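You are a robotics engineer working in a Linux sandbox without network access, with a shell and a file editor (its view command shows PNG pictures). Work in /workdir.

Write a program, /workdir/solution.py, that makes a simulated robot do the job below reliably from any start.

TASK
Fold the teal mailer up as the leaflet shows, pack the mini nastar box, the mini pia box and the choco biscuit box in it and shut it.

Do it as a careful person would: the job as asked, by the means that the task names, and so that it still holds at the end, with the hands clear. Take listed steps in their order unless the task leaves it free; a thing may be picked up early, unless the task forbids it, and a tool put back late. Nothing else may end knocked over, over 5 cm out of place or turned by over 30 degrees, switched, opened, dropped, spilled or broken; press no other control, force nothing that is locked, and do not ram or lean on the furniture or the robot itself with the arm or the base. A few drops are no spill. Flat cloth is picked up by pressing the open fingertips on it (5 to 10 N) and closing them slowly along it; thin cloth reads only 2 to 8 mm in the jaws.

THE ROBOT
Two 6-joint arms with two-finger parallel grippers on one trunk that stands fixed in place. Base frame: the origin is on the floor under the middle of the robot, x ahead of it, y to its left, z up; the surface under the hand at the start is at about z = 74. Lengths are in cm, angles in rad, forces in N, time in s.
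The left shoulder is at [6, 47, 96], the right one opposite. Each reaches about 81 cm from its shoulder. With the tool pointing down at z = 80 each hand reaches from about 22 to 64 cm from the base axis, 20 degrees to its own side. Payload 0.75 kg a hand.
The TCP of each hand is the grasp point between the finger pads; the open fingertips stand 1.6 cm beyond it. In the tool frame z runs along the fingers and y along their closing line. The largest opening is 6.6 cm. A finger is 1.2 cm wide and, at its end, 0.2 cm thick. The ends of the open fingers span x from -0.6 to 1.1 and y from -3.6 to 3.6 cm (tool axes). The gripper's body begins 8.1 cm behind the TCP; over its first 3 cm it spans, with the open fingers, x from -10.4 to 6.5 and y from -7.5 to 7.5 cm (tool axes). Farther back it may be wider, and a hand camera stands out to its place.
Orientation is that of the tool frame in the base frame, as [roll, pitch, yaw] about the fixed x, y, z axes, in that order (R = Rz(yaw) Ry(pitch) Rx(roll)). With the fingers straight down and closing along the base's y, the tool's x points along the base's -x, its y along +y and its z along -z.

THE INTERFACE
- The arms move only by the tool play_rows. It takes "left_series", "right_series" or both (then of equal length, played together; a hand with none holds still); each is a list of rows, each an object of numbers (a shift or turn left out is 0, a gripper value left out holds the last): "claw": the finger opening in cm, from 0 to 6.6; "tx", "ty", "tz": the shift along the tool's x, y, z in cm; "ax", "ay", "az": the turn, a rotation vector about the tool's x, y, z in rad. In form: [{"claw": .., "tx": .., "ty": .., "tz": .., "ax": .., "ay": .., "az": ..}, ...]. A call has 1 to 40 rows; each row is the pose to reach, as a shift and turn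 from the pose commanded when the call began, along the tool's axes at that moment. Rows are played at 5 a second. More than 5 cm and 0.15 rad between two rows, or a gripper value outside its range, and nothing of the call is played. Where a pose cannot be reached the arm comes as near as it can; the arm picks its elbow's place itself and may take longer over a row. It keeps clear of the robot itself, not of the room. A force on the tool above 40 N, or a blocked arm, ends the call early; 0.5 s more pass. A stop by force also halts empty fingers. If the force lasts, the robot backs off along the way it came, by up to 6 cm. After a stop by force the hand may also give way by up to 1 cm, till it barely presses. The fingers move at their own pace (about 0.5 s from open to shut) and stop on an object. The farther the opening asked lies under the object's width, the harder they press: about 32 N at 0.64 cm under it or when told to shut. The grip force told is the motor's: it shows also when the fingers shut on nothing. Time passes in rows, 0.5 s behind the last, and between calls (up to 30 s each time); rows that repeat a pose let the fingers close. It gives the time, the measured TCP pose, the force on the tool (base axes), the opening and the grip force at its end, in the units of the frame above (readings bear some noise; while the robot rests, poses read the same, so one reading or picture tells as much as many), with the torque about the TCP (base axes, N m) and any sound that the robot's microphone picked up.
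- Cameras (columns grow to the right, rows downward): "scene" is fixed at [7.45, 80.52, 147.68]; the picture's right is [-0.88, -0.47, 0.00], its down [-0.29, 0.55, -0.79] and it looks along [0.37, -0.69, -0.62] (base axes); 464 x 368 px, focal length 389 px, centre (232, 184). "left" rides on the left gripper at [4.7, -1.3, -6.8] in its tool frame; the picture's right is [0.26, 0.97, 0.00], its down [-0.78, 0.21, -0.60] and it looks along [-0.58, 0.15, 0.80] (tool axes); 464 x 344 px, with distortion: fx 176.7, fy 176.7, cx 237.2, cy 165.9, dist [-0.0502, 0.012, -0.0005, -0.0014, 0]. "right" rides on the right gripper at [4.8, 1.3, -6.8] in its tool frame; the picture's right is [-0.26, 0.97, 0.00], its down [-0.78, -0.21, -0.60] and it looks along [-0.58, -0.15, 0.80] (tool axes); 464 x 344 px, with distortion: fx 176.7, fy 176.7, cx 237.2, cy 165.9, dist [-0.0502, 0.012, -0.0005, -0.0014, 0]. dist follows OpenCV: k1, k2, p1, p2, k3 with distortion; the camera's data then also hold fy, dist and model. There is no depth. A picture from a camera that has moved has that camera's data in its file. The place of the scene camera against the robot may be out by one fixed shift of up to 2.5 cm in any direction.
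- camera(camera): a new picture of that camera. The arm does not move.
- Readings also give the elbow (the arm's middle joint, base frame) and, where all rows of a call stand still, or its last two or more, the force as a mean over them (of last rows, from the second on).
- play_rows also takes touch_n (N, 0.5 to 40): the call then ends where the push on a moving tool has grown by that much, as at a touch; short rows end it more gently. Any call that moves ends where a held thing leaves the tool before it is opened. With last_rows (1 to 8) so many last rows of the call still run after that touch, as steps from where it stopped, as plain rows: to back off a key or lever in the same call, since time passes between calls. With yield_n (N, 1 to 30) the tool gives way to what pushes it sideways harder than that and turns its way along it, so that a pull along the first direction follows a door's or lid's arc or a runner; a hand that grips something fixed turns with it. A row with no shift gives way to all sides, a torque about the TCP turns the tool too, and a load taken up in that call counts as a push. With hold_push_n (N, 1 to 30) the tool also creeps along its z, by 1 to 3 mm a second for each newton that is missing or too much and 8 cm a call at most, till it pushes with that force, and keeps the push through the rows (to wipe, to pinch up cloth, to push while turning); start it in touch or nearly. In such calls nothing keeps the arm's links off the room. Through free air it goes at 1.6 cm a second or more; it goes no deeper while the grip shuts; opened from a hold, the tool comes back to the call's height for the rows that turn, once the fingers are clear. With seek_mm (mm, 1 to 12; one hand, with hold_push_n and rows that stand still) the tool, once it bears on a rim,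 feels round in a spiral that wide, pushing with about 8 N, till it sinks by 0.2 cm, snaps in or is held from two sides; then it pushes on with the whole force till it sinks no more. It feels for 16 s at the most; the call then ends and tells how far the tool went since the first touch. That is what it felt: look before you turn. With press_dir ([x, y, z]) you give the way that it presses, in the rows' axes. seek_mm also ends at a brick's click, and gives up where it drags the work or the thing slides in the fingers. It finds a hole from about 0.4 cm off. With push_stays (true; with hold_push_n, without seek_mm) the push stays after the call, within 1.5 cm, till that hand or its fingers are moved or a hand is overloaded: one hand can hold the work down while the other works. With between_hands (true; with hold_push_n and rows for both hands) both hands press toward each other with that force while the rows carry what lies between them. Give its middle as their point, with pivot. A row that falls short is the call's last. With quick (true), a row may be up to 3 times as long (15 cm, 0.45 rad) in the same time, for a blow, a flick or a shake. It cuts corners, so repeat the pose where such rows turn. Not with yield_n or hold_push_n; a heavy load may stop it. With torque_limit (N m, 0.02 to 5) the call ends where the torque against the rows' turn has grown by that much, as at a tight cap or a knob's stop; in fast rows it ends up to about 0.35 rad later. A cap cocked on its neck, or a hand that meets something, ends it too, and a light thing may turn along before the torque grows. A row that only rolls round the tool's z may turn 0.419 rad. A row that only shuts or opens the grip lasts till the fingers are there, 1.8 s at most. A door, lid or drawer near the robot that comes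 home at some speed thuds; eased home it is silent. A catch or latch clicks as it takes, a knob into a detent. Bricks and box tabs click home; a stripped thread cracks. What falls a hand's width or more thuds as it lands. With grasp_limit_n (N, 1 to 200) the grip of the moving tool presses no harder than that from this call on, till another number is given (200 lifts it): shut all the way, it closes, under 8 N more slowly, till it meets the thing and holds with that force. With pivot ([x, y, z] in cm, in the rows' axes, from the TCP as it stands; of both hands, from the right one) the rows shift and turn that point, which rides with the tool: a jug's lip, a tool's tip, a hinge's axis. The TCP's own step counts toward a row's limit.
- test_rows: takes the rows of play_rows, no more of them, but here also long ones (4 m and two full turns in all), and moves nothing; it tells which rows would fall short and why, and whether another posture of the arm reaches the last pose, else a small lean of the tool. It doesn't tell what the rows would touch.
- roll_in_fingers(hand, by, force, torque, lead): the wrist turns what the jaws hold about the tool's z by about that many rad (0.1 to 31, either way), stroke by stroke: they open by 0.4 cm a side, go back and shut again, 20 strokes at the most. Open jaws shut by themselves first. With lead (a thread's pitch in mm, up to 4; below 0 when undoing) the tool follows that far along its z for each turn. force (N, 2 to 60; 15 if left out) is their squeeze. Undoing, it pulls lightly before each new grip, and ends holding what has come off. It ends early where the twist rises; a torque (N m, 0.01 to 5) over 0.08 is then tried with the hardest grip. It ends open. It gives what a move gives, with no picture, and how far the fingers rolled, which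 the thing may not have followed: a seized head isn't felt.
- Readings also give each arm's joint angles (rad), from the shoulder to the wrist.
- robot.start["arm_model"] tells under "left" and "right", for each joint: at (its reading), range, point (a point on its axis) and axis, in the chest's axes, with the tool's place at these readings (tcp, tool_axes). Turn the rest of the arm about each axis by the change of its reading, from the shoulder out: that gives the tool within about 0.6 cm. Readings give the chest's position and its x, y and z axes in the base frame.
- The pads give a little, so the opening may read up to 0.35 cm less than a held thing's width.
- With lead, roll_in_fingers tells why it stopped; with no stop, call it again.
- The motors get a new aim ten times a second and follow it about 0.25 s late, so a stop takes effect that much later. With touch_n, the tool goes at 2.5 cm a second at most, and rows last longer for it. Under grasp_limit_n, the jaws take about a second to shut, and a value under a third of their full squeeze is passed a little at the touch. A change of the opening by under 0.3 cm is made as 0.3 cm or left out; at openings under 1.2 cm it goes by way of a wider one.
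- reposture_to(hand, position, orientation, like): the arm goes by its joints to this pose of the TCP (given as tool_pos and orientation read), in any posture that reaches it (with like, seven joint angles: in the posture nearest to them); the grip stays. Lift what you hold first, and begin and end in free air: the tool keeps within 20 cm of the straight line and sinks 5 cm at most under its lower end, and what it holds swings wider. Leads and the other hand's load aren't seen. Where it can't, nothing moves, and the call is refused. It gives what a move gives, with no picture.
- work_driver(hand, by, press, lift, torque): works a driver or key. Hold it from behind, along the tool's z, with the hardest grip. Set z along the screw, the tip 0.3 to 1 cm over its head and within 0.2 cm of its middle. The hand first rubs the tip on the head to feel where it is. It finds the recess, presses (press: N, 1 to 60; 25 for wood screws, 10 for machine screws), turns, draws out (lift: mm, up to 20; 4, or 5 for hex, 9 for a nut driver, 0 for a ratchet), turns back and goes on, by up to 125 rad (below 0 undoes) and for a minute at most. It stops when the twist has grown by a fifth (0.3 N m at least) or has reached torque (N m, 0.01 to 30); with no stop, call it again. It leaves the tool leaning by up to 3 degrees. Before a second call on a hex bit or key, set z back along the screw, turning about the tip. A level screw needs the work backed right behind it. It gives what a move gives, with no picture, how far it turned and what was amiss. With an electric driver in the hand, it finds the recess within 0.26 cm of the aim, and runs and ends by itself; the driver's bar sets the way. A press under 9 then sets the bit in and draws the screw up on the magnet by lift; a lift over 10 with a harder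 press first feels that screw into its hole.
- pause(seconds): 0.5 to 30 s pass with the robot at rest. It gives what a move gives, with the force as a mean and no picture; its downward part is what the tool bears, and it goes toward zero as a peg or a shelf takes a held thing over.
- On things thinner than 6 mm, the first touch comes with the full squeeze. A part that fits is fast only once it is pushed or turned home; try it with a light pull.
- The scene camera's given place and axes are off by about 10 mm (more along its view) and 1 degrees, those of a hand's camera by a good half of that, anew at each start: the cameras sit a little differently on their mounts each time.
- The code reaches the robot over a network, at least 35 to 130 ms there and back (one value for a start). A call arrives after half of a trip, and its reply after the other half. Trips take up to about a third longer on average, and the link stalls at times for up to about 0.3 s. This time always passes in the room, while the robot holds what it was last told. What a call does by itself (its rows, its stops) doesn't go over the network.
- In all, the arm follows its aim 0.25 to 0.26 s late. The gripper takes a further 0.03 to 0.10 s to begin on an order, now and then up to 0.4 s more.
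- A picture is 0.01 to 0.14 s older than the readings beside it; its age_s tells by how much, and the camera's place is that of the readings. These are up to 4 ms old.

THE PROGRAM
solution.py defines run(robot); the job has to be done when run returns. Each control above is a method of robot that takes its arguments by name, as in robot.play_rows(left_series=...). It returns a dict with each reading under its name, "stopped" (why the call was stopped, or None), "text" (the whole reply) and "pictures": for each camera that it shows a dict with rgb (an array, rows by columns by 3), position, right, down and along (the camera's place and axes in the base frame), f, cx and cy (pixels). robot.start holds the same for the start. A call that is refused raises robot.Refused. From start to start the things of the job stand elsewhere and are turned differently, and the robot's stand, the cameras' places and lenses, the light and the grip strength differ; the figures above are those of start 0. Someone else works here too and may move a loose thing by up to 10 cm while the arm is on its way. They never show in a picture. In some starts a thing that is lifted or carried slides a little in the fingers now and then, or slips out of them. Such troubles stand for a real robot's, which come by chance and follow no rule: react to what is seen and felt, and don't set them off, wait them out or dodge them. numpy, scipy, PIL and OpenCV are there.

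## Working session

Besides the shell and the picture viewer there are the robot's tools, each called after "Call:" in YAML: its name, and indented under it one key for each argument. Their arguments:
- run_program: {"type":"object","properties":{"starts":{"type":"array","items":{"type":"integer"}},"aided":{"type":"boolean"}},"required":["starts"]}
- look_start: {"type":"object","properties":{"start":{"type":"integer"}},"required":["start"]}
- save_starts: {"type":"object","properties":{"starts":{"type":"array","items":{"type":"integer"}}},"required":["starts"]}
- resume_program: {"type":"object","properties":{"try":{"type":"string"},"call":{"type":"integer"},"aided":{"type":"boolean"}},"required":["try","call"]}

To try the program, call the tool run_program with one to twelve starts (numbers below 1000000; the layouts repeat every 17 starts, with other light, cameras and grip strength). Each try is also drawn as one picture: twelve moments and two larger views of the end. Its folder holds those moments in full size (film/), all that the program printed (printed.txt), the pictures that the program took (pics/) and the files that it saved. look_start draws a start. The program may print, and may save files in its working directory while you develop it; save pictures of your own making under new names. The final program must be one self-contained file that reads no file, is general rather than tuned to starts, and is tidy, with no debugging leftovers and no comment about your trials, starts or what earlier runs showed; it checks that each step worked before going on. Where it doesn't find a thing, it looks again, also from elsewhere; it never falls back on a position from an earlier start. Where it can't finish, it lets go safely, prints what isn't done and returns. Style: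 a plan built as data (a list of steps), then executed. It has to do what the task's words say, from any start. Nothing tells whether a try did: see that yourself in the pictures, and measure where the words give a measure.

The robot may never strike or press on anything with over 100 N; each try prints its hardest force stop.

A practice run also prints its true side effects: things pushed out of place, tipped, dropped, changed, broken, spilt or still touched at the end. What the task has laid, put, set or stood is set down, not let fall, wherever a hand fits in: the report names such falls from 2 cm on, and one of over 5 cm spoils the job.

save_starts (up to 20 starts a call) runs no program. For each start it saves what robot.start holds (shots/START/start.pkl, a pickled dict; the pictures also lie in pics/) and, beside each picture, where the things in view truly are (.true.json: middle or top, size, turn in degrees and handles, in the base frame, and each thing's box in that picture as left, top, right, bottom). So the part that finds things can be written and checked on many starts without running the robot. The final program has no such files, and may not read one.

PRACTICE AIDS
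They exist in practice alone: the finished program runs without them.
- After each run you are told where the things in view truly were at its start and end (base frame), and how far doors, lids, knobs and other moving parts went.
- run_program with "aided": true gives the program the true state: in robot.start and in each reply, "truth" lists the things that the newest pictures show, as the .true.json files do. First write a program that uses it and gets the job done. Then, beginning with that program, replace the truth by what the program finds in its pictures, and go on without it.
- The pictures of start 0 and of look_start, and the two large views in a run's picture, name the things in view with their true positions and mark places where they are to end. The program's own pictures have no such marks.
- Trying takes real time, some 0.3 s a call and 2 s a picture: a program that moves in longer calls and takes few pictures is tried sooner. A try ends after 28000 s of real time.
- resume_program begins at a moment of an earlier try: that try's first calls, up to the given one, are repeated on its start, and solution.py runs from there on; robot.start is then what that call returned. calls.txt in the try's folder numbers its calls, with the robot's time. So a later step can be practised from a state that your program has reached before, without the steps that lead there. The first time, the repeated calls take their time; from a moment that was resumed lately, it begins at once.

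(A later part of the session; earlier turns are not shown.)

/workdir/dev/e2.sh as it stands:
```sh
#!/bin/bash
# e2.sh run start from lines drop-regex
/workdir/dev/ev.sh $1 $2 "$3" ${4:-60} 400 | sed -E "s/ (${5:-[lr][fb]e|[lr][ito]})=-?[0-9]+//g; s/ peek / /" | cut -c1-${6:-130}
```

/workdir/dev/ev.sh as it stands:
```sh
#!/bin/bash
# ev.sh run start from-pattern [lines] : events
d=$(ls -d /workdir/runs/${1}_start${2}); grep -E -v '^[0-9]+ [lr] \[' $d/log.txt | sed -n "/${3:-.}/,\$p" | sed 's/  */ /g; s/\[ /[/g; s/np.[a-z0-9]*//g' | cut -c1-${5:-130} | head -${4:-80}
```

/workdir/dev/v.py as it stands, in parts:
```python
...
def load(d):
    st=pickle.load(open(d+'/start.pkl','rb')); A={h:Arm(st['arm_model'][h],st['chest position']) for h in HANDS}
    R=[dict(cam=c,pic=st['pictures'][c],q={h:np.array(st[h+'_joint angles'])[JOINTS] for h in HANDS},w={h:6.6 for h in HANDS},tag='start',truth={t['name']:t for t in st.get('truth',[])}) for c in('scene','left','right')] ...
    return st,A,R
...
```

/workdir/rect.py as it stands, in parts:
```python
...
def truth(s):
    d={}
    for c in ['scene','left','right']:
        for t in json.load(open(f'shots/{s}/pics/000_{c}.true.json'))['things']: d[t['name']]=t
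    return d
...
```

```bash
cd /workdir; dev/e2.sh 050 19 'dwell' 150 'xx' 150 | grep -v -E '^ r (held|under|pried|up|over|in) |dwell|^==' | sed -n '1,60p'; grep -B4 -A1 'joint 2 at' runs/050_start19/log.txt | cut -c1-250
```

```text
 see 0.94 357 front=54 back=89 lid=-36 lbe=-28 rbe=-39 [37.6 -6.1 -100.3] [-0. 0.1 0.7] !lbe=-37
- right swing_front 151 
 see 0.95 435 front=89 back=88 lid=-37 lfe=-14 lbe=-27 rfe=-6 rbe=-40 [37.7 -6.1 -99.9] [-0.1 0.1 0.7] !lbe=-37
- right crease_tab back ear 158 
 see 0.89 422 front=89 back=88 lid=-37 lfe=-16 lbe=-29 rfe=-10 rbe=-40 [37.7 -6.2 -100.2] [-0. 0. 0.6] !lbe=-37 !rfe=-16
 see 0.88 422 front=90 back=88 lid=-37 lfe=-15 lbe=-29 rfe=-14 rbe=-41 [37.5 -6.2 -100.1] [-0. 0. 0.6] !lbe=-37
 r down back=85 front=91 lbe=-37 lfe=-16 lid=-37 rbe=158 rfe=-16 rw=5 [37.6 -6.1 -99.8] tilt 1
 see 0.92 446 front=90 back=85 lid=-37 lfe=-15 lbe=-28 rfe=-16 rbe=95 [37.6 -6. -99.3] [-0. 0.1 0.6] !lbe=-37
- right crease_tab front ear 158 
 r down back=85 front=90 lbe=-37 lfe=-16 rbe=93 rfe=158 [37.9 -5.9 -98.3] 
 see 0.93 452 front=90 back=85 lid=-36 lfe=-15 lbe=-28 rfe=97 rbe=95 [37.8 -5.8 -97.8] [-0. 0.1 0.5] !lbe=-37 !rfe=93
- left crease_tab back ear 158 
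 see 0.84 388 front=89 back=84 lid=-37 lfe=-16 lbe=-30 rfe=97 rbe=95 [37.7 -6.1 -99.3] [-0.1 0. 0.5] !rfe=93
 see 0.87 385 front=89 back=84 lid=-37 lfe=-16 lbe=-33 rfe=97 rbe=94 [37.9 -6.1 -99.4] [-0.1 0. 0.6] !rfe=93
 ['the left wrist leant on something, up to 13 N', 'stopped in row 19 (left hand): the arm was blocked (hand on something outside); the commanded pose
 RECOVER a hand was stopped
 see 0.95 385 front=89 back=84 lid=-37 lfe=-16 lbe=-40 rfe=96 rbe=94 [37.9 -6.1 -99.7] [-0.1 0. 0.5]
- left crease_tab back ear 158 1
 see 0.93 383 front=89 back=84 lid=-37 lfe=-16 lbe=-39 rfe=96 rbe=94 [37.9 -6.2 -99.6] [0. 0. 0.6]
 ['the left wrist leant on something, up to 7 N']
 RECOVER a hand cannot reach [49. 3. 77.]
 ['the left wrist leant on something, up to 5 N']
 ['the left wrist leant on something, up to 5 N']
 see 0.89 388 front=89 back=84 lid=-37 lfe=-16 lbe=-39 rfe=95 rbe=94 [37.8 -6.3 -99.2] [-0.1 0. 0.5] !rfe=86
- left crease_tab back ear 158 2
 see 0.91 390 front=89 back=84 lid=-38 lfe=-16 lbe=-40 rfe=95 rbe=94 [38. -6.3 -99.2] [-0. 0. 0.6] !rfe=86
 RECOVER a hand cannot reach [48. 2. 76.]
 see 0.83 389 front=89 back=84 lid=-37 lfe=-16 lbe=-38 rfe=95 rbe=94 [37.9 -6.4 -98.8] [-0. 0.1 0.6] !rfe=78
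- left crease_tab back ear 158 3
 see 0.90 387 front=89 back=83 lid=-37 lfe=-16 lbe=-38 rfe=94 rbe=94 [38. -6.5 -99. ] [0. 0. 0.6] !rfe=78
 RECOVER a hand cannot reach [48. 2. 76.]
 see 0.78 339 front=85 back=86 lid=-39 lfe=-17 lbe=-36 rfe=94 rbe=93 rw=3 [38. -7.4 -96.9] [0.3 0. 1.7] !rfe=75
- left crease_tab back ear 158 4
 see 0.89 378 front=89 back=83 lid=-38 lfe=-16 lbe=-38 rfe=94 rbe=92 [38. -7.4 -97.5] [0. 0.1 0.7] !rfe=75
 l in back=84 front=89 lbe=145 lfe=-16 lw=3 lid=-38 rbe=93 rfe=75 [38. -7.5 -98.2] 
 l down back=82 front=89 lbe=172 lfe=-16 lw=3 lid=-36 rbe=93 rfe=75 [38.1 -7.6 -99.1] 
 see 0.95 398 front=89 back=81 lid=-37 lfe=-16 lbe=103 rfe=93 rbe=93 [38.1 -7.5 -98.3] [0. 0.1 0.8] !rfe=75
- left crease_tab front ear 158 
 l in back=81 front=89 lbe=102 lfe=142 rbe=93 rfe=75 [38.1 -7.7 -99.5] 
 l down back=81 front=89 lbe=102 lfe=159 rbe=93 rfe=75 [38.2 -7.8 -100.4] 
 see 0.97 406 front=89 back=81 lid=-37 lfe=94 lbe=103 rfe=93 rbe=93 [38.2 -7.7 -99.6] [-0. 0.1 0.5] !rfe=75
- left pry left inner (-23.92, -2) (-1, 0) (0, -1) 1 {'left top': 14, 'left inner': 46} 2.2 
 l pried back=81 front=89 lbe=102 lfe=93 li=38 lo=5 lt=15 lw=1 rbe=93 rfe=75 [38.3 -7.9 -100.8] 
 see 0.95 410 front=88 back=81 lid=-37 lfe=95 lbe=104 li=24 rfe=92 rbe=93 [38.3 -7.8 -100. ] [0. 0.1 0.8] !li=19 !rfe=75
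- left raise_side 
 l under back=81 front=89 lbe=102 lfe=93 li=20 lo=5 lt=5 rbe=93 rfe=75 [38.3 -7.9 -100.7] 
 RECOVER a hand cannot reach [37. -0. 87.]
 see 0.75 373 front=86 back=83 lid=-39 flap=3 lfe=95 lbe=104 lt=3 li=17 rfe=91 rbe=92 [38. -7.9 -97.8] [0.1 0.1 1.4] !rfe=75
- left raise_side 1
 see 0.92 388 front=85 back=81 lid=-37 flap=3 lfe=96 lbe=104 lt=3 li=18 rfe=91 rbe=92 [38. -7.9 -98.4] [-0. 0.2 0.6] !front=89 !rfe=75
 l under back=80 front=89 lbe=102 lfe=93 li=22 lo=5 lt=6 rbe=93 rfe=75 [38.1 -8.1 -99. ] 
 RECOVER a hand cannot reach [37. -0. 87.]
 see 0.92 406 front=88 back=81 lid=-38 flap=3 lfe=96 lbe=104 lt=9 li=17 rfe=90 rbe=93 [37.9 -8.2 -97.7] [0.1 0.1 0.4] !lt=4 !rfe=75
- left raise_side 2
 see 0.98 413 front=89 back=81 lid=-38 flap=3 lfe=96 lbe=104 lt=9 li=17 rfe=90 rbe=93 [38.1 -8.3 -98. ] [0.1 0.1 0.7] !rfe=75
 l under back=80 front=89 lbe=102 lfe=93 li=20 lo=4 lt=5 rbe=93 rfe=75 [38. -8.4 -98.7] 
 RECOVER a hand cannot reach [37. 0. 87.]
 see 0.70 374 front=86 back=83 lid=-39 flap=3 lfe=96 lbe=105 lo=3 li=16 rfe=89 rbe=92 [38. -9. -95.8] [0.3 0.1 2.2] !rfe=75
- left raise_side 3
 see 0.96 387 front=85 back=80 lid=-38 flap=3 lfe=97 lbe=105 lo=3 li=18 rfe=89 rbe=92 [37.9 -9. -96.6] [0. 0.2 0.7] !front=89 !lfe=93 !lbe=101 !rfe=75
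  see 0.92 377 front=55 [  37.3   -5.9 -100.7] [-0.1  0.1  0.6]
417 l [-3.0 8.3 9.6] e -0.08 0.03 -0.20 F -8 -14 1 w 6.59 
419 l [-3.0 8.3 1.6] e 0.03 0.15 -0.01 F -8 -12 4 w 6.59 
422 l [-3.0 8.3 0.6] e 0.07 0.18 0.01 F 8 14 22 w 6.57 
    ['left hand out of reach, approached as far as the arm can: row 13 (row 13: joint 2 at its end (1 is at the shoulder); short by 1.1 cm and 0.017 rad)']
   RECOVER a hand fell short
```

```bash
cd /workdir; python3 - <<'P'
import sys; sys.path.insert(0,'.'); import rect
for s in range(17):
    T=rect.truth(s); l=T.get('leaflet'); m=T['teal mailer']
    print(s,m['centre'][:2],m['yaw'],'leaf',l and (l['centre'],l['yaw'],l.get('size')))
P
grep -B7 -m1 'leant' runs/050_start19/log.txt | cut -c1-120; ls runs/050_start19/film | head -20 | tr '\n' ' '; python3 - <<'P'
import pickle,cv2,numpy as np
R=pickle.load(open('/workdir/runs/050_start19/rec.pkl','rb'))
ims=[r['pic']['rgb'] for r in R if r['cam']=='scene'][:2]+[r['pic']['rgb'] for r in R if r['cam']=='left' and 690<r['clock']<760][:1]
h=368; cv2.imwrite('/workdir/m.png',np.hstack([np.pad(i,((0,h-i.shape[0]),(0,0),(0,0))) for i in ims])[...,::-1])
P
```

```text
0 [29.2, -5.7] -84.0 leaf None
1 [29.9, -17.9] -94.0 leaf None
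2 [26.5, 6.2] -79.0 leaf None
3 [32.1, -5.2] -88.0 leaf None
4 [32.7, 2.6] -127.0 leaf None
5 [34.9, 5.8] -82.0 leaf None
6 [25.8, 6.9] -75.0 leaf None
7 [34.8, -7.7] -125.0 leaf None
8 [41.4, -25.1] 18.0 leaf None
9 [29.7, 7.7] -119.0 leaf None
10 [40.1, -15.9] -116.0 leaf None
11 [34.3, -12.2] -89.0 leaf None
12 [25.3, -4.9] -96.0 leaf None
13 [26.4, -14.9] -100.0 leaf None
14 [35.8, 3.4] -121.0 leaf None
15 [31.6, 2.1] -100.0 leaf None
16 [35.6, 1.4] -67.0 leaf None
  see 0.84 388 front=89 back=84 lid=-37 lfe=-16 lbe=-30 rfe=97 rbe=95 [ 37.7  -6.1 -99.3] [-0.1  0.   0.5] !rfe=93
729 r [3.5 -5.0 11.1] e 0.03 0.32 -0.09 F 5 -3 1 w 3.99 
730 r [3.5 -5.0 5.1] e 0.04 0.13 -0.10 F -1 2 3 w 3.99 
732 r [3.5 -5.0 5.1] e 0.08 0.13 -0.14 F -0 1 3 w 0.19 
734 r [3.5 -5.0 5.1] e 0.05 0.06 -0.15 F -2 1 14 w 0.21 
  see 0.87 385 front=89 back=84 lid=-37 lfe=-16 lbe=-33 rfe=97 rbe=94 [ 37.9  -6.1 -99.4] [-0.1  0.   0.6] !rfe=93
738 l [-15.9 10.2 7.3] e -0.42 -1.21 2.23 F 2 11 -3 w 0.0 STOP stopped in row 19 (left hand): the arm was blocked (hand 
    ['the left wrist leant on something, up to 13 N', 'stopped in row 19 (left hand): the arm was blocked (hand on somet
00_0s.png 01_55s.png 02_96s.png 03_160s.png 04_259s.png 05_397s.png 06_551s.png 07_762s.png 08_942s.png 09_1168s.png 10_1366s.png 11_1658s.png 
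```

View /workdir/m.png

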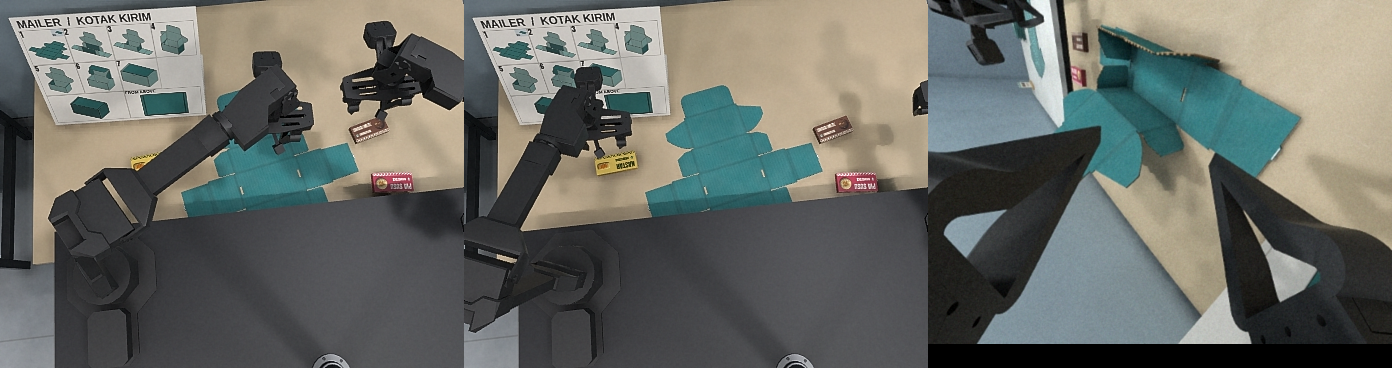

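```bash
cd /workdir; python3 - <<'P'
import pickle,glob,json
seen={}
for f in sorted(glob.glob('runs/*/rec.pkl')):
    s=int(f.split('start')[1].split('/')[0])%17
    if s in seen: continue
    try: R=pickle.load(open(f,'rb'))
    except Exception as e: continue
    for r in R:
        if 'leaflet' in r.get('truth',{}): seen[s]=r['truth']['leaflet']; break
for f in glob.glob('shots/*/pics/*.true.json'):
    s=int(f.split('/')[1])%17
    d=json.load(open(f)); d=d if isinstance(d,list) else d.get('things',d)
    for t in d:
        if isinstance(t,dict) and t.get('name')=='leaflet' and s not in seen: seen[s]=t
for s in sorted(seen): print(s,{k:v for k,v in seen[s].items() if k not in('name','box','boxes')})
P
cat dev/shape.py
```

```text
"""dev only: gripper point cloud, clearance and drawing"""
import numpy as np, cv2
from scipy.spatial import cKDTree
def _box(x,y,z,st=.8):
    g=[np.linspace(a,b,max(2,int((b-a)/st)+1)) for a,b in (x,y,z)]
    P=np.stack(np.meshgrid(*g),-1).reshape(-1,3)
    k=sum((P[:,i]==g[i][0])|(P[:,i]==g[i][-1]) for i in range(3))>0
    return P[k]
# tip frame: origin between the fingertips
BODY=np.vstack([_box((-2.1,1.7),(-7.6,7.6),(-11.7,-9.4)),_box((-4,1),(-2.6,2.6),(-16.3,-11.7)),_box((-10.9,-6.5),(-2.1,2.1),(-14.5,-10.8)),
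  _box((-6.5,-4),(-1.5,1.5),(-15.3,-13)),_box((3.9,6.1),(-2.4,2.4),(-10.3,-8.2)),_box((-2.9,2.2),(-2.9,2.9),(-23,-16.3))])
_F=[]
for d in np.arange(0,9.2,.4):
    yi=np.interp(d,[0,5.4,9.2],[0,.65,.7]); yo=np.interp(d,[0,2,4,5.5,9.2],[.15,1.05,2,2.5,2.6]); x0=np.interp(d,[0,6.5,9.2],[-.5,-2.9,-2.2]); x1=np.interp(d,[0,6.5,9.2],[.5,2.4,1.8])
    for x in np.linspace(x0,x1,5): _F+=[(x,yi,-d),(x,yo,-d)]
FING=np.array(_F)
def cloud(p,R,w):
    f=FING+[0,w/2,0]; return np.vstack([f,f*[1,-1,1],BODY])@R.T+p
def armcloud(a,q,w):
    p,R,A,P=a.tip(q); C=cloud(p,R,w); wr=p-R[:,2]*21.7; el=P[2]
    d=(el-wr)/np.linalg.norm(el-wr); e1=np.cross(d,[0,0,1.]); e1/=np.linalg.norm(e1); e2=np.cross(d,e1)
    T=np.array([wr+d*t+3.2*(np.cos(k)*e1+np.sin(k)*e2) for t in np.arange(-2,28,2.) for k in np.arange(8)*np.pi/4])
    return np.vstack([C,T])
def gap(A,B): return cKDTree(A).query(B)[0].min()
def standgap(C): 
    d=np.c_[C[:,0]-17,C[:,2]-83.5]; return np.where((d>0).all(1),np.linalg.norm(d,axis=1),d.max(1)).min()
def _rot(ax,a): return cv2.Rodrigues(np.array(ax,float)*np.radians(a))[0]
def panels(A):
    """A: dict of angles -> {name: polygon in mailer frame}"""
    out={}; I=(np.eye(3),np.zeros(3))
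    def hinge(T,pt,ax,a):
        Q=_rot(ax,a); pt=np.array([*pt,.15]); return T[0]@Q,T[1]+T[0]@(pt-Q@pt)
    def put(n,T,poly): out[n]=np.c_[np.array(poly,float),np.full(len(poly),.15)]@T[0].T+T[1]
    g=lambda n:A.get(n,0)
    put('base',I,[(-8.83,-4.9),(8.83,-4.9),(8.83,4.9),(-8.83,4.9)])
    W={}
    for n,t in (('f',-1),('b',1)):
        W[n]=hinge(I,(0,4.9*t),(t,0,0),g(n+'w')); put(n+'w',W[n],[(-8.45,4.9*t),(8.45,4.9*t),(8.45,12.2*t),(-8.45,12.2*t)])
    L=hinge(W['b'],(0,12.19),(1,0,0),g('lid')); put('lid',L,[(-7.7,12.19),(7.7,12.19),(7.7,21.66),(-7.7,21.66)])
    put('tf',hinge(L,(0,21.66),(1,0,0),g('tf')),[(-7.2,21.66),(7.2,21.66),(7.2,26.3),(6.2,28.08),(5.2,28.35),(-5.2,28.35),(-6.2,28.08),(-7.2,26.3)])
    for m,s in (('l',-1),('r',1)):
        for n,t in (('f',-1),('b',1)):
            put(m+n+'e',hinge(W[n],(8.48*s,0),(0,-s,0),g(m+n+'e')),[(u*s,v*t) for u,v in [(8.48,5.2),(12.5,5.2),(12.86,5.6),(12.86,10.45),(10.3,11.9),(8.48,12)]])
        T=hinge(I,(8.83*s,0),(0,-s,0),g(m+'ow')); put(m+'ow',T,[(8.83*s,-5),(16.12*s,-5),(16.12*s,5),(8.83*s,5)])
        T=hinge(T,(16.12*s,0),(0,-s,0),g(m+'wt')); put(m+'wt',T,[(16.12*s,-4.62),(16.8*s,-4.62),(16.8*s,4.62),(16.12*s,4.62)])
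        T=hinge(T,(16.8*s,0),(0,-s,0),g(m+'iw')); put(m+'iw',T,[(16.8*s,-4.62),(23.92*s,-4.33),(23.92*s,4.33),(16.8*s,4.62)])
        put(m+'lw',hinge(L,(7.68*s,0),(0,-s,0),g(m+'lw')),[(u*s,v) for u,v in [(7.68,12.45),(9.3,12.8),(10.7,13.5),(12.3,14.7),(14,16.5),(14,18.7),(7.68,21.03)]])
    return out
def views(items,S=9):
    """items: list of (points or polygon in mailer frame, colour, is_polygon)"""
    ims=[]
    for i,j,ri,rj in ((0,1,(-30,30),(-24,30)),(0,2,(-30,30),(-3,32)),(1,2,(-24,30),(-3,32))):
        im=np.full((54*S,(ri[1]-ri[0])*S,3),255,np.uint8); f=lambda P:np.c_[(P[:,i]-ri[0])*S,(rj[1]-P[:,j])*S].astype(np.int32)
        if j==2: cv2.line(im,(0,rj[1]*S),(2000,rj[1]*S),(0,0,0),1)
        for P,c,poly in items:
            if poly: cv2.polylines(im,[f(P)],True,c,2)
            else:
                for x,y in f(P): cv2.circle(im,(int(x),int(y)),1,c,-1)
        ims.append(im)
    return np.hstack(ims)Traceback (most recent call last):
  File "<stdin>", line 9, in <module>
AttributeError: 'tuple' object has no attribute 'get'
```

```bash
cd /workdir && ls && wc -l src/*.py && cat dev/build.sh && ls dev
```

```text
bak
dev
geo.py
leaf.png
m.png
pics
r.png
rect.py
runs
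shots
solution.py
src
start0
   98 src/bench.py
  304 src/core.py
  384 src/fold.py
  275 src/handle.py
  208 src/job.py
  102 src/model.py
   60 src/plan.py
  169 src/track.py
  191 src/vision.py
 1791 total
#!/bin/bash
# build.sh "<RESUME>" "<UNTIL>" "<more settings>"
cd /workdir
{ echo "import sys; sys.path.insert(0,'/workdir/dev'); import dev, types"; cat src/{core,model,vision,track,bench,fold,handle,plan,job}.py; echo "dev.RESUME=${1:-None}; dev.UNTIL=${2:-None}; ${3:-pass}"; echo "dev.M=types.SimpleNamespace(**globals())"; } > solution.py
__pycache__
a1.py
a2.py
a3.py
a4.py
a5.py
a6.py
a7.py
a8.py
b1.py
b2.py
build.sh
build2.sh
c1.py
c2.py
c3.py
c4.py
c5.py
c6.py
c7.py
cn.sh
dev.py
dr.sh
drall.sh
dry.py
e1.py
e2.py
e2.sh
e3.py
e4.py
e5.py
e6.py
e7.py
ed.py
ev.sh
f1.py
lg.sh
lib0.py
lib1.py
lib2.py
mont.py
opt.py
ortho.py
proto.py
q.py
rolls.py
shape.py
sq.sh
survey.py
v.py
vis0.py
```

```bash
cd /workdir && cat src/core.py src/model.py
```

```text
import re
from collections import Counter, namedtuple
from itertools import islice, product

import numpy as np
import cv2
from scipy.linalg import block_diag
from scipy.ndimage import map_coordinates
from scipy.optimize import minimize
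from scipy.spatial.transform import Rotation

HANDS = ('left', 'right')
SIDE = {'left': -1, 'right': 1}
OTHER = {'left': 'right', 'right': 'left'}
UP = np.array([0, 0, 1.0])
OPEN = 6.6
TIP = np.array([0.38, 0, 1.62])                      # middle of the fingertips, tool frame
JOINTS = [0, 1, 3, 4, 5, 6]
STIFFNESS = np.array([75, 250, 227, 78, 100, 10.4])  # N m / rad
LAG = np.array([4.5, 11, 8, 3, 3.5, 7]) * 1e-3       # rad by which friction holds a joint back
STAND = np.array([17.6, 84.3])                       # the robot's base board reaches that far ahead and up
HULL = np.array([(x, s * y, z) for s in (-1, 1) for x, y, z in (  # outer corners of the open gripper, from its tips
    (-2.9, 6, -6), (2.4, 6, -6), (-2.2, 6.2, -9), (1.8, 6.2, -9), (0, 7.6, -9.9), (6.1, 2.4, -8.2), (-10.9, 2.1, -10.8))])


class Trouble(Exception):
    """A step did not work out."""


def sind(a):
    return np.sin(np.radians(a))


def cosd(a):
    return np.cos(np.radians(a))


def unit(v):
    v = np.asarray(v, float)
    return v / np.linalg.norm(v)


def rot(v):
    return cv2.Rodrigues(np.asarray(v, float))[0]


def rotvec(R):
    return Rotation.from_matrix(R).as_rotvec()


def wrap(a, period=360):
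    return (a + period / 2) % period - period / 2


def span(a, b, step):
    """Values from a (left out) to b in even steps."""
    return np.linspace(a, b, int(np.ceil(abs(b - a) / step)) + 1)[1:]


class Aim:
    """Where the middle of the fingertips is to be, how the tool lies, its opening and the force it exerts."""

    def __init__(self, p, R, claw, push=(0, 0, 0)):
        self.p, self.R, self.claw, self.push = np.array(p, float), R, claw, np.array(push, float)

    def but(self, shift=0.0, back=0.0, claw=None, push=None):
        return Aim(self.p + shift - back * self.R[:, 2], self.R, self.claw if claw is None else claw,
                   self.push if push is None else push)

    def towards(self, other, f):
        return Aim(self.p + f * (other.p - self.p), self.R @ rot(f * rotvec(self.R.T @ other.R)),
                   self.claw + f * (other.claw - self.claw), self.push + f * (other.push - self.push))


class Arm:
    """Kinematics of one arm, with the offsets between its read and its true joint angles."""

    def __init__(self, model, chest):
        self.at = np.array(model['at'])[JOINTS]
        self.low, self.high = np.array(model['range'])[JOINTS].T + [[0.03], [-0.03]]
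        self.points = np.array(model['point'])[JOINTS] + chest
        self.axes = [unit(model['axis'][j]) for j in JOINTS]
        self.tcp = np.array(model['tcp']) + chest
        self.tool = Rotation.from_matrix(np.array(model['tool_axes']).T).as_matrix()
        self.offsets = np.zeros(6)
        self.lag = np.zeros(6)
        self.sag = np.zeros(6)
        self.q = self.q_aim = self.q_sent = self.aim = self.width = None

    def chain(self, q):
        R, t, axes, points = np.eye(3), np.zeros(3), [], []
        for axis, point, angle in zip(self.axes, self.points, q - self.at):
            axes.append(R @ axis)
            points.append(R @ point + t)
            turn = rot(axis * angle)
            t, R = t + R @ (point - turn @ point), R @ turn
        return R @ self.tcp + t, R @ self.tool, np.array(axes), np.array(points)

    def tip(self, q):
        p, R, axes, points = self.chain(q + self.offsets)
        return p + R @ TIP, R, axes, points

    def solve(self, aim, q):
        """Joint angles near q that reach the aim, or None."""
        for _ in range(60):
            p, R, axes, points = self.tip(q)
            error = np.r_[aim.p - p, 20 * rotvec(aim.R @ R.T)]
            if np.abs(error).max() < 0.004:
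                return q
            J = np.vstack([np.cross(axes, p - points).T, 20 * axes.T])
            step = np.linalg.solve(J.T @ J + 0.05 * np.eye(6), J.T @ error)
            q = np.clip(q + step / max(1, np.abs(step).max() / 0.3), self.low, self.high)
        return None

    def posture(self, aim):
        """Joint angles for the aim with the elbow up and the wrist bent down, or None."""
        x, y, _ = aim.p - 21.7 * aim.R[:, 2] - self.points[1]
        for roll in (0, -1.6, 1.6, -2.8, 2.8):
            q = self.solve(aim, np.array([np.arctan2(y, x) * self.axes[0][2], 0.4, 1.3, 0, 1.2, roll]))
            if q is not None and q[4] > 0.15 and q[2] > 0.3 and abs(q[3]) < 2.75:
                return q
        return None

    def track(self, aims, last, q, step=None):
        """Rows of (joint angles, aim) along straight lines from last through the aims, step cm or one aim a row."""
        rows = []
        for aim in aims:
            count = max(1, np.linalg.norm(aim.p - last.p) / step, np.linalg.norm(aim.push - last.push) / 3,
                        np.linalg.norm(rotvec(last.R.T @ aim.R)) / 0.11) if step else 1
            for f in span(0, 1, 1 / count + 1e-9):
                between = last.towards(aim, f)
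                between.angles = getattr(aim, 'angles', None)  #DEV
                q = self.solve(between, q)
                if q is None:
                    raise Trouble(f'a hand cannot reach {between.p.round()}')
                rows.append((q, between))
            last = aim
        return rows

    def can(self, first, *aims, margin=0.0):
        """Whether the hand gets through these aims with its elbow bent and clear of the base board."""
        q = self.posture(first)
        try:
            rows = q is not None and [(q, first)] + self.track(aims, first, q, 4)
        except Trouble:
            return False
        return rows and all(q[2] > 0.45 and not ((aim.p + HULL @ aim.R.T)[:, ::2] < STAND + margin).all(axis=1).any()
                            for q, aim in rows)

    def command(self, q, push):
        """Joint angles to send so that the soft joints come to q and exert the push."""
        self.lag = np.clip(self.lag + 3 * (q - self.q_aim), -LAG, LAG)
        self.q_aim = q
        p, _, axes, points = self.tip(q)
        return q + self.lag + self.sag + np.cross(axes, p - points) @ push / 100 / STIFFNESS

    def parts(self, sent):
        """How many rows the way from the last command to this one takes."""
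        (p1, R1), (p2, R2) = self.chain(self.q_sent)[:2], self.chain(sent)[:2]
        return int(max(np.linalg.norm(p2 - p1) / 4.4, np.linalg.norm(rotvec(R1.T @ R2)) / 0.135)) + 1

    def send(self, origin, sent, aim, parts):
        """The rows that lead on to the command sent, in a call that begins at the command origin."""
        (p0, R0), rows = self.chain(origin)[:2], []
        for k in range(1, parts + 1):
            p, R = self.chain(self.q_sent + (sent - self.q_sent) * k / parts)[:2]
            values = np.r_[R0.T @ (p - p0), rotvec(R0.T @ R), np.clip(aim.claw, 0, OPEN)]
            rows.append(dict(zip(('tx', 'ty', 'tz', 'ax', 'ay', 'az', 'claw'), map(float, values))))
        self.q_sent, self.aim = sent, aim
        return rows

    def calibrate(self, offsets):
        self.offsets = offsets
        self.aim = Aim(*self.tip(self.q_aim)[:2], self.aim.claw, self.aim.push)

    def settle(self):
        """Take the measured pose as the commanded one."""
        self.q_aim = self.q_sent = self.q
        self.lag, self.sag = np.zeros(6), np.zeros(6)
        self.aim = Aim(*self.tip(self.q)[:2], self.aim.claw if self.aim else self.width)


class Rig:
    """Moves the two arms."""

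    def __init__(self, robot):
        self.robot = robot
        self.loaded = False
        self.clicks = 0
        start = robot.start
        start = dev.start(robot)  #DEV
        self.arms = {h: Arm(start['arm_model'][h], start['chest position']) for h in HANDS}
        self.note(start)
        for arm in self.arms.values():
            arm.settle()

    def note(self, reply):
        self.reply = reply
        self.clicks += 'click' in reply.get('text', '')
        for hand, arm in self.arms.items():
            arm.q = np.array(reply[hand + '_joint angles'])[JOINTS]
            arm.width = reply[hand + '_gripper_width']

    def play(self, tracks, **options):
        """Play, for one hand or both, lists of (joint angles, aim). Returns False if a load was lost on the way."""
        arms = [self.arms[hand] for hand in tracks]
        for hand in tracks: dev.check(self, hand, tracks[hand])  #DEV
        rows = list(zip(*[[(arm.command(q, aim.push), aim) for q, aim in track] for arm, track in zip(arms, tracks.values())]))
        while rows:
            series, used, origins = {hand + '_series': [] for hand in tracks}, [], [arm.q_sent for arm in arms]
            for index, row in enumerate(rows):
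                parts = max(arm.parts(sent) for arm, (sent, _) in zip(arms, row))
                if len(used) + parts > 40:
                    break
                used += [index + 1] * parts
                for arm, origin, (sent, aim), lines in zip(arms, origins, row, series.values()):
                    lines += arm.send(origin, sent, aim, parts)
            dev.before(self)  #DEV
            try:
                self.note(self.robot.play_rows(**series, **options))
                stop = self.reply['stopped']
            except self.robot.Refused as refusal:
                stop = str(refusal)
                dev.log('   REFUSED', stop)  #DEV
            for hand in tracks: dev.moved(self, hand)  #DEV
            if stop and 'held thing left' in stop and not self.loaded:
                for hand, arm in self.arms.items():
                    arm.q_sent = arm.q
                    if hand not in tracks:
                        self.play({hand: [(arm.q_aim, arm.aim)]})
                row = re.search(r'row (\d+)', stop)
                rows = rows[used[min(int(row[1]), len(used)) - 1 if row else -1]:] or rows[-1:]
            elif stop or 'out of reach' in self.reply['text']:
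                for arm in self.arms.values() if stop else arms:
                    arm.settle()
                if stop and 'held thing left' in stop:
                    return False
                raise Trouble('a hand was stopped' if stop else 'a hand fell short')
            else:
                rows = rows[used[-1]:]
        return True

    def go(self, hand, *aims, step=1.0, rest=1, **options):
        """Move the fingertips along straight lines through the aims, step cm a row."""
        arm = self.arms[hand]
        track = arm.track(aims, arm.aim, arm.q_aim, step)
        return self.play({hand: track + track[-1:] * rest}, **options)

    def together(self, courses):
        """Move both hands in step, with one row for each of their aims."""
        self.play({hand: arm.track(courses[hand], arm.aim, arm.q_aim) for hand, arm in self.arms.items()})

    def swing(self, hand, aim):
        """Move through free air by the joints."""
        arm = self.arms[hand]
        goal = arm.posture(aim)
        if goal is None:
            raise Trouble(f'the {hand} hand cannot reach {aim.p.round()}')
        rows = max(np.abs(goal - arm.q_aim).max() / 0.12, np.linalg.norm(aim.p - arm.aim.p) / 3.5, 1)
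        self.play({hand: [(arm.q_aim + f * (goal - arm.q_aim), aim) for f in span(0, 1, 1 / rows)]})
        self.learn(hand)

    def learn(self, hand):
        """At rest in free air: note how far the joints hang off their command."""
        arm = self.arms[hand]
        arm.sag += 0.6 * (arm.q_aim - arm.q)

    def trim(self, hand, tolerance=0.15):
        """Shift the command until the soft arm has truly come to its aim."""
        arm = self.arms[hand]
        goal = arm.aim.p
        for _ in range(3):
            error = goal - arm.tip(arm.q)[0]
            if not tolerance < np.linalg.norm(error) < 2.5 or not self.go(hand, arm.aim.but(np.clip(0.8 * error, -1, 1))):
                break

    def dwell(self, hand):
        """Keep a fold at its aim for some seconds, while its crease gives."""
        arm = self.arms[hand]
        goal = arm.aim.p
        for _ in range(3):
            self.wait(0.8)
            self.go(hand, arm.aim.but(np.clip(0.7 * (goal - arm.tip(arm.q)[0]), -0.7, 0.7)))
        self.wait(2.5)
        dev.log('   dwell', dev.JOB.box.R.T @ (arm.tip(arm.q)[0] - goal))  #DEV

    def lift_force(self, hand):
        return self.reply.get(hand + '_mean force', self.reply[hand + '_force'])[2]

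    def touch_down(self, hand, depth, force=4.0):
        """Lower the hand in small steps until something holds it up."""
        arm, free = self.arms[hand], self.lift_force(hand)
        lag = arm.tip(arm.q)[0][2] - arm.aim.p[2]
        for _ in span(0, depth, 0.2):
            self.go(hand, arm.aim.but(-0.2 * UP))
            if self.lift_force(hand) > max(free, 2) + force or arm.tip(arm.q)[0][2] - arm.aim.p[2] > max(lag, 0) + 0.16:
                return
        raise Trouble(f'the {hand} hand met nothing')

    def grip(self, hand, claw, limit=200, rest=3):
        return self.go(hand, self.arms[hand].aim.but(claw=claw), rest=rest, grasp_limit_n=limit)

    def wait(self, seconds):
        self.note(self.robot.pause(seconds=seconds))


# The mailer. Its frame: u along the long side, v toward the lid, w up; fold angles in degrees.
TABLE = 74.0
CARD = 0.3
WALL_V, WALL_H, EAR_U, SIDE_U, LID_V, WING_U, FLAP_V = 4.9, 7.3, 8.48, 8.83, 12.19, 7.68, 21.66
TOP_U, INNER_U, END_U, WING_TIP = 16.12, 16.8, 23.92, (14.0, 17.6)


def mirrored(half):
    return half + [(-u, v) for u, v in half[::-1]]


def panel_table():
    """name: (parent, point on the hinge, hinge axis, outline in the flat blank)"""
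    table = {
        'base': (None, None, None, mirrored([(SIDE_U, -4.9), (SIDE_U, 4.9)])),
        'front': ('base', (0, -WALL_V), (-1, 0, 0), mirrored([(8.45, -4.9), (8.45, -12.2)])),
        'back': ('base', (0, WALL_V), (1, 0, 0), mirrored([(8.45, 4.9), (8.45, LID_V)])),
        'lid': ('back', (0, LID_V), (1, 0, 0), mirrored([(7.7, LID_V), (7.7, FLAP_V)])),
        'flap': ('lid', (0, FLAP_V), (1, 0, 0),
                 mirrored([(7.2, FLAP_V), (7.2, 26.3), (6.95, 27.3), (6.2, 28.08), (5.2, 28.35)])),
    }
    ear = [(8.45, 5.2), (12.5, 5.2), (12.86, 5.6), (12.86, 10.45), (10.3, 11.9), (8.45, 12.0)]
    wing = [(7.7, 12.45), (9.3, 12.8), (10.7, 13.5), (12.3, 14.7), (14.0, 16.5), (14.0, 18.7), (7.7, 21.03)]
    for hand, s in SIDE.items():
        for name, parent, u, outline in (
                ('front ear', 'front', EAR_U, [(u, -v) for u, v in ear]),
                ('back ear', 'back', EAR_U, ear),
                ('wing', 'lid', WING_U, wing),
                ('outer', 'base', SIDE_U, [(SIDE_U, -5), (TOP_U, -5), (TOP_U, 5), (SIDE_U, 5)]),
                ('top', hand + ' outer', TOP_U, [(TOP_U, -4.62), (INNER_U, -4.62), (INNER_U, 4.62), (TOP_U, 4.62)]),
                ('inner', hand + ' top', INNER_U, [(INNER_U, -4.62), (END_U, -4.33), (END_U, 4.33), (INNER_U, 4.62)])):
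            table[f'{hand} {name}'] = (parent, (s * u, 0), (0, -s, 0), [(s * a, b) for a, b in outline])
    return table


PANELS = panel_table()


def panel_pose(name, angles):
    """Rotation and shift that take a panel from the flat blank to its folded place."""
    parent, point, axis, _ = PANELS[name]
    if parent is None:
        return np.eye(3), np.zeros(3)
    R, t = panel_pose(parent, angles)
    turn, point = rot(np.radians(angles.get(name, 0)) * np.array(axis)), np.array([*point, CARD / 2])
    return R @ turn, t + R @ (point - turn @ point)


def folded(name, point, angles):
    R, t = panel_pose(name, angles)
    return np.asarray(point, float) @ R.T + t


def heading(azimuth, elevation):
    return np.array([cosd(elevation) * cosd(azimuth), cosd(elevation) * sind(azimuth), sind(elevation)])


class Mailer:
    """What is known of the mailer: its place and its fold angles."""

    def __init__(self, x, y, yaw, z=TABLE):
        self.pose = np.array([x, y, yaw], float)
        self.z = z
        self.angles = {name: 0.0 for name in PANELS if name != 'base'}

    @property
    def R(self):
        return rot(UP * np.radians(self.pose[2]))

    def world(self, point):
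        return np.asarray(point, float) @ self.R.T + [*self.pose[:2], self.z]

    def local(self, point):
        return (np.asarray(point, float) - [*self.pose[:2], self.z]) @ self.R

    def aim(self, tip, wrist, across, claw, lens, push=(0, 0, 0), centred=False):
        """An aim given in the mailer's frame.

        One fingertip (or with centred, the middle of both) is at tip, the wrist lies in the direction wrist,
        the other finger in the direction across, and the hand's camera is on the side lens."""
        z = -unit(wrist)
        y = unit(np.asarray(across, float) - z * (z @ across))
        middle = np.asarray(tip, float) + (0 if centred else claw / 2 * y)
        y = y * np.sign(np.cross(y, z) @ lens)
        return Aim(self.world(middle), self.R @ np.column_stack([np.cross(y, z), y, z]), claw, self.R @ push)

    def side_aim(self, hand, tip, azimuth, elevation, roll, claw, push=(0, 0, 0), centred=False):
        """An aim for a hand that comes from its own end of the mailer.

        The wrist lies at the elevation, swung toward the lid by the azimuth. Without roll the other finger is
        above the one at tip and the camera faces the front; roll turns the other finger toward the lid."""
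        flip = np.array([SIDE[hand], 1, 1])
        above, beside = heading(azimuth + 180, 90 - elevation), heading(azimuth + 90, 0)
        return self.aim(tip, flip * heading(azimuth, elevation), flip * (above * cosd(roll) + beside * sind(roll)),
                        claw, flip * (above * sind(roll) - beside * cosd(roll)), push, centred)


def lookup(table, key):
    """Interpolate in a table of key: values."""
    return [np.interp(key, list(table), column) for column in zip(*table.values())]
```

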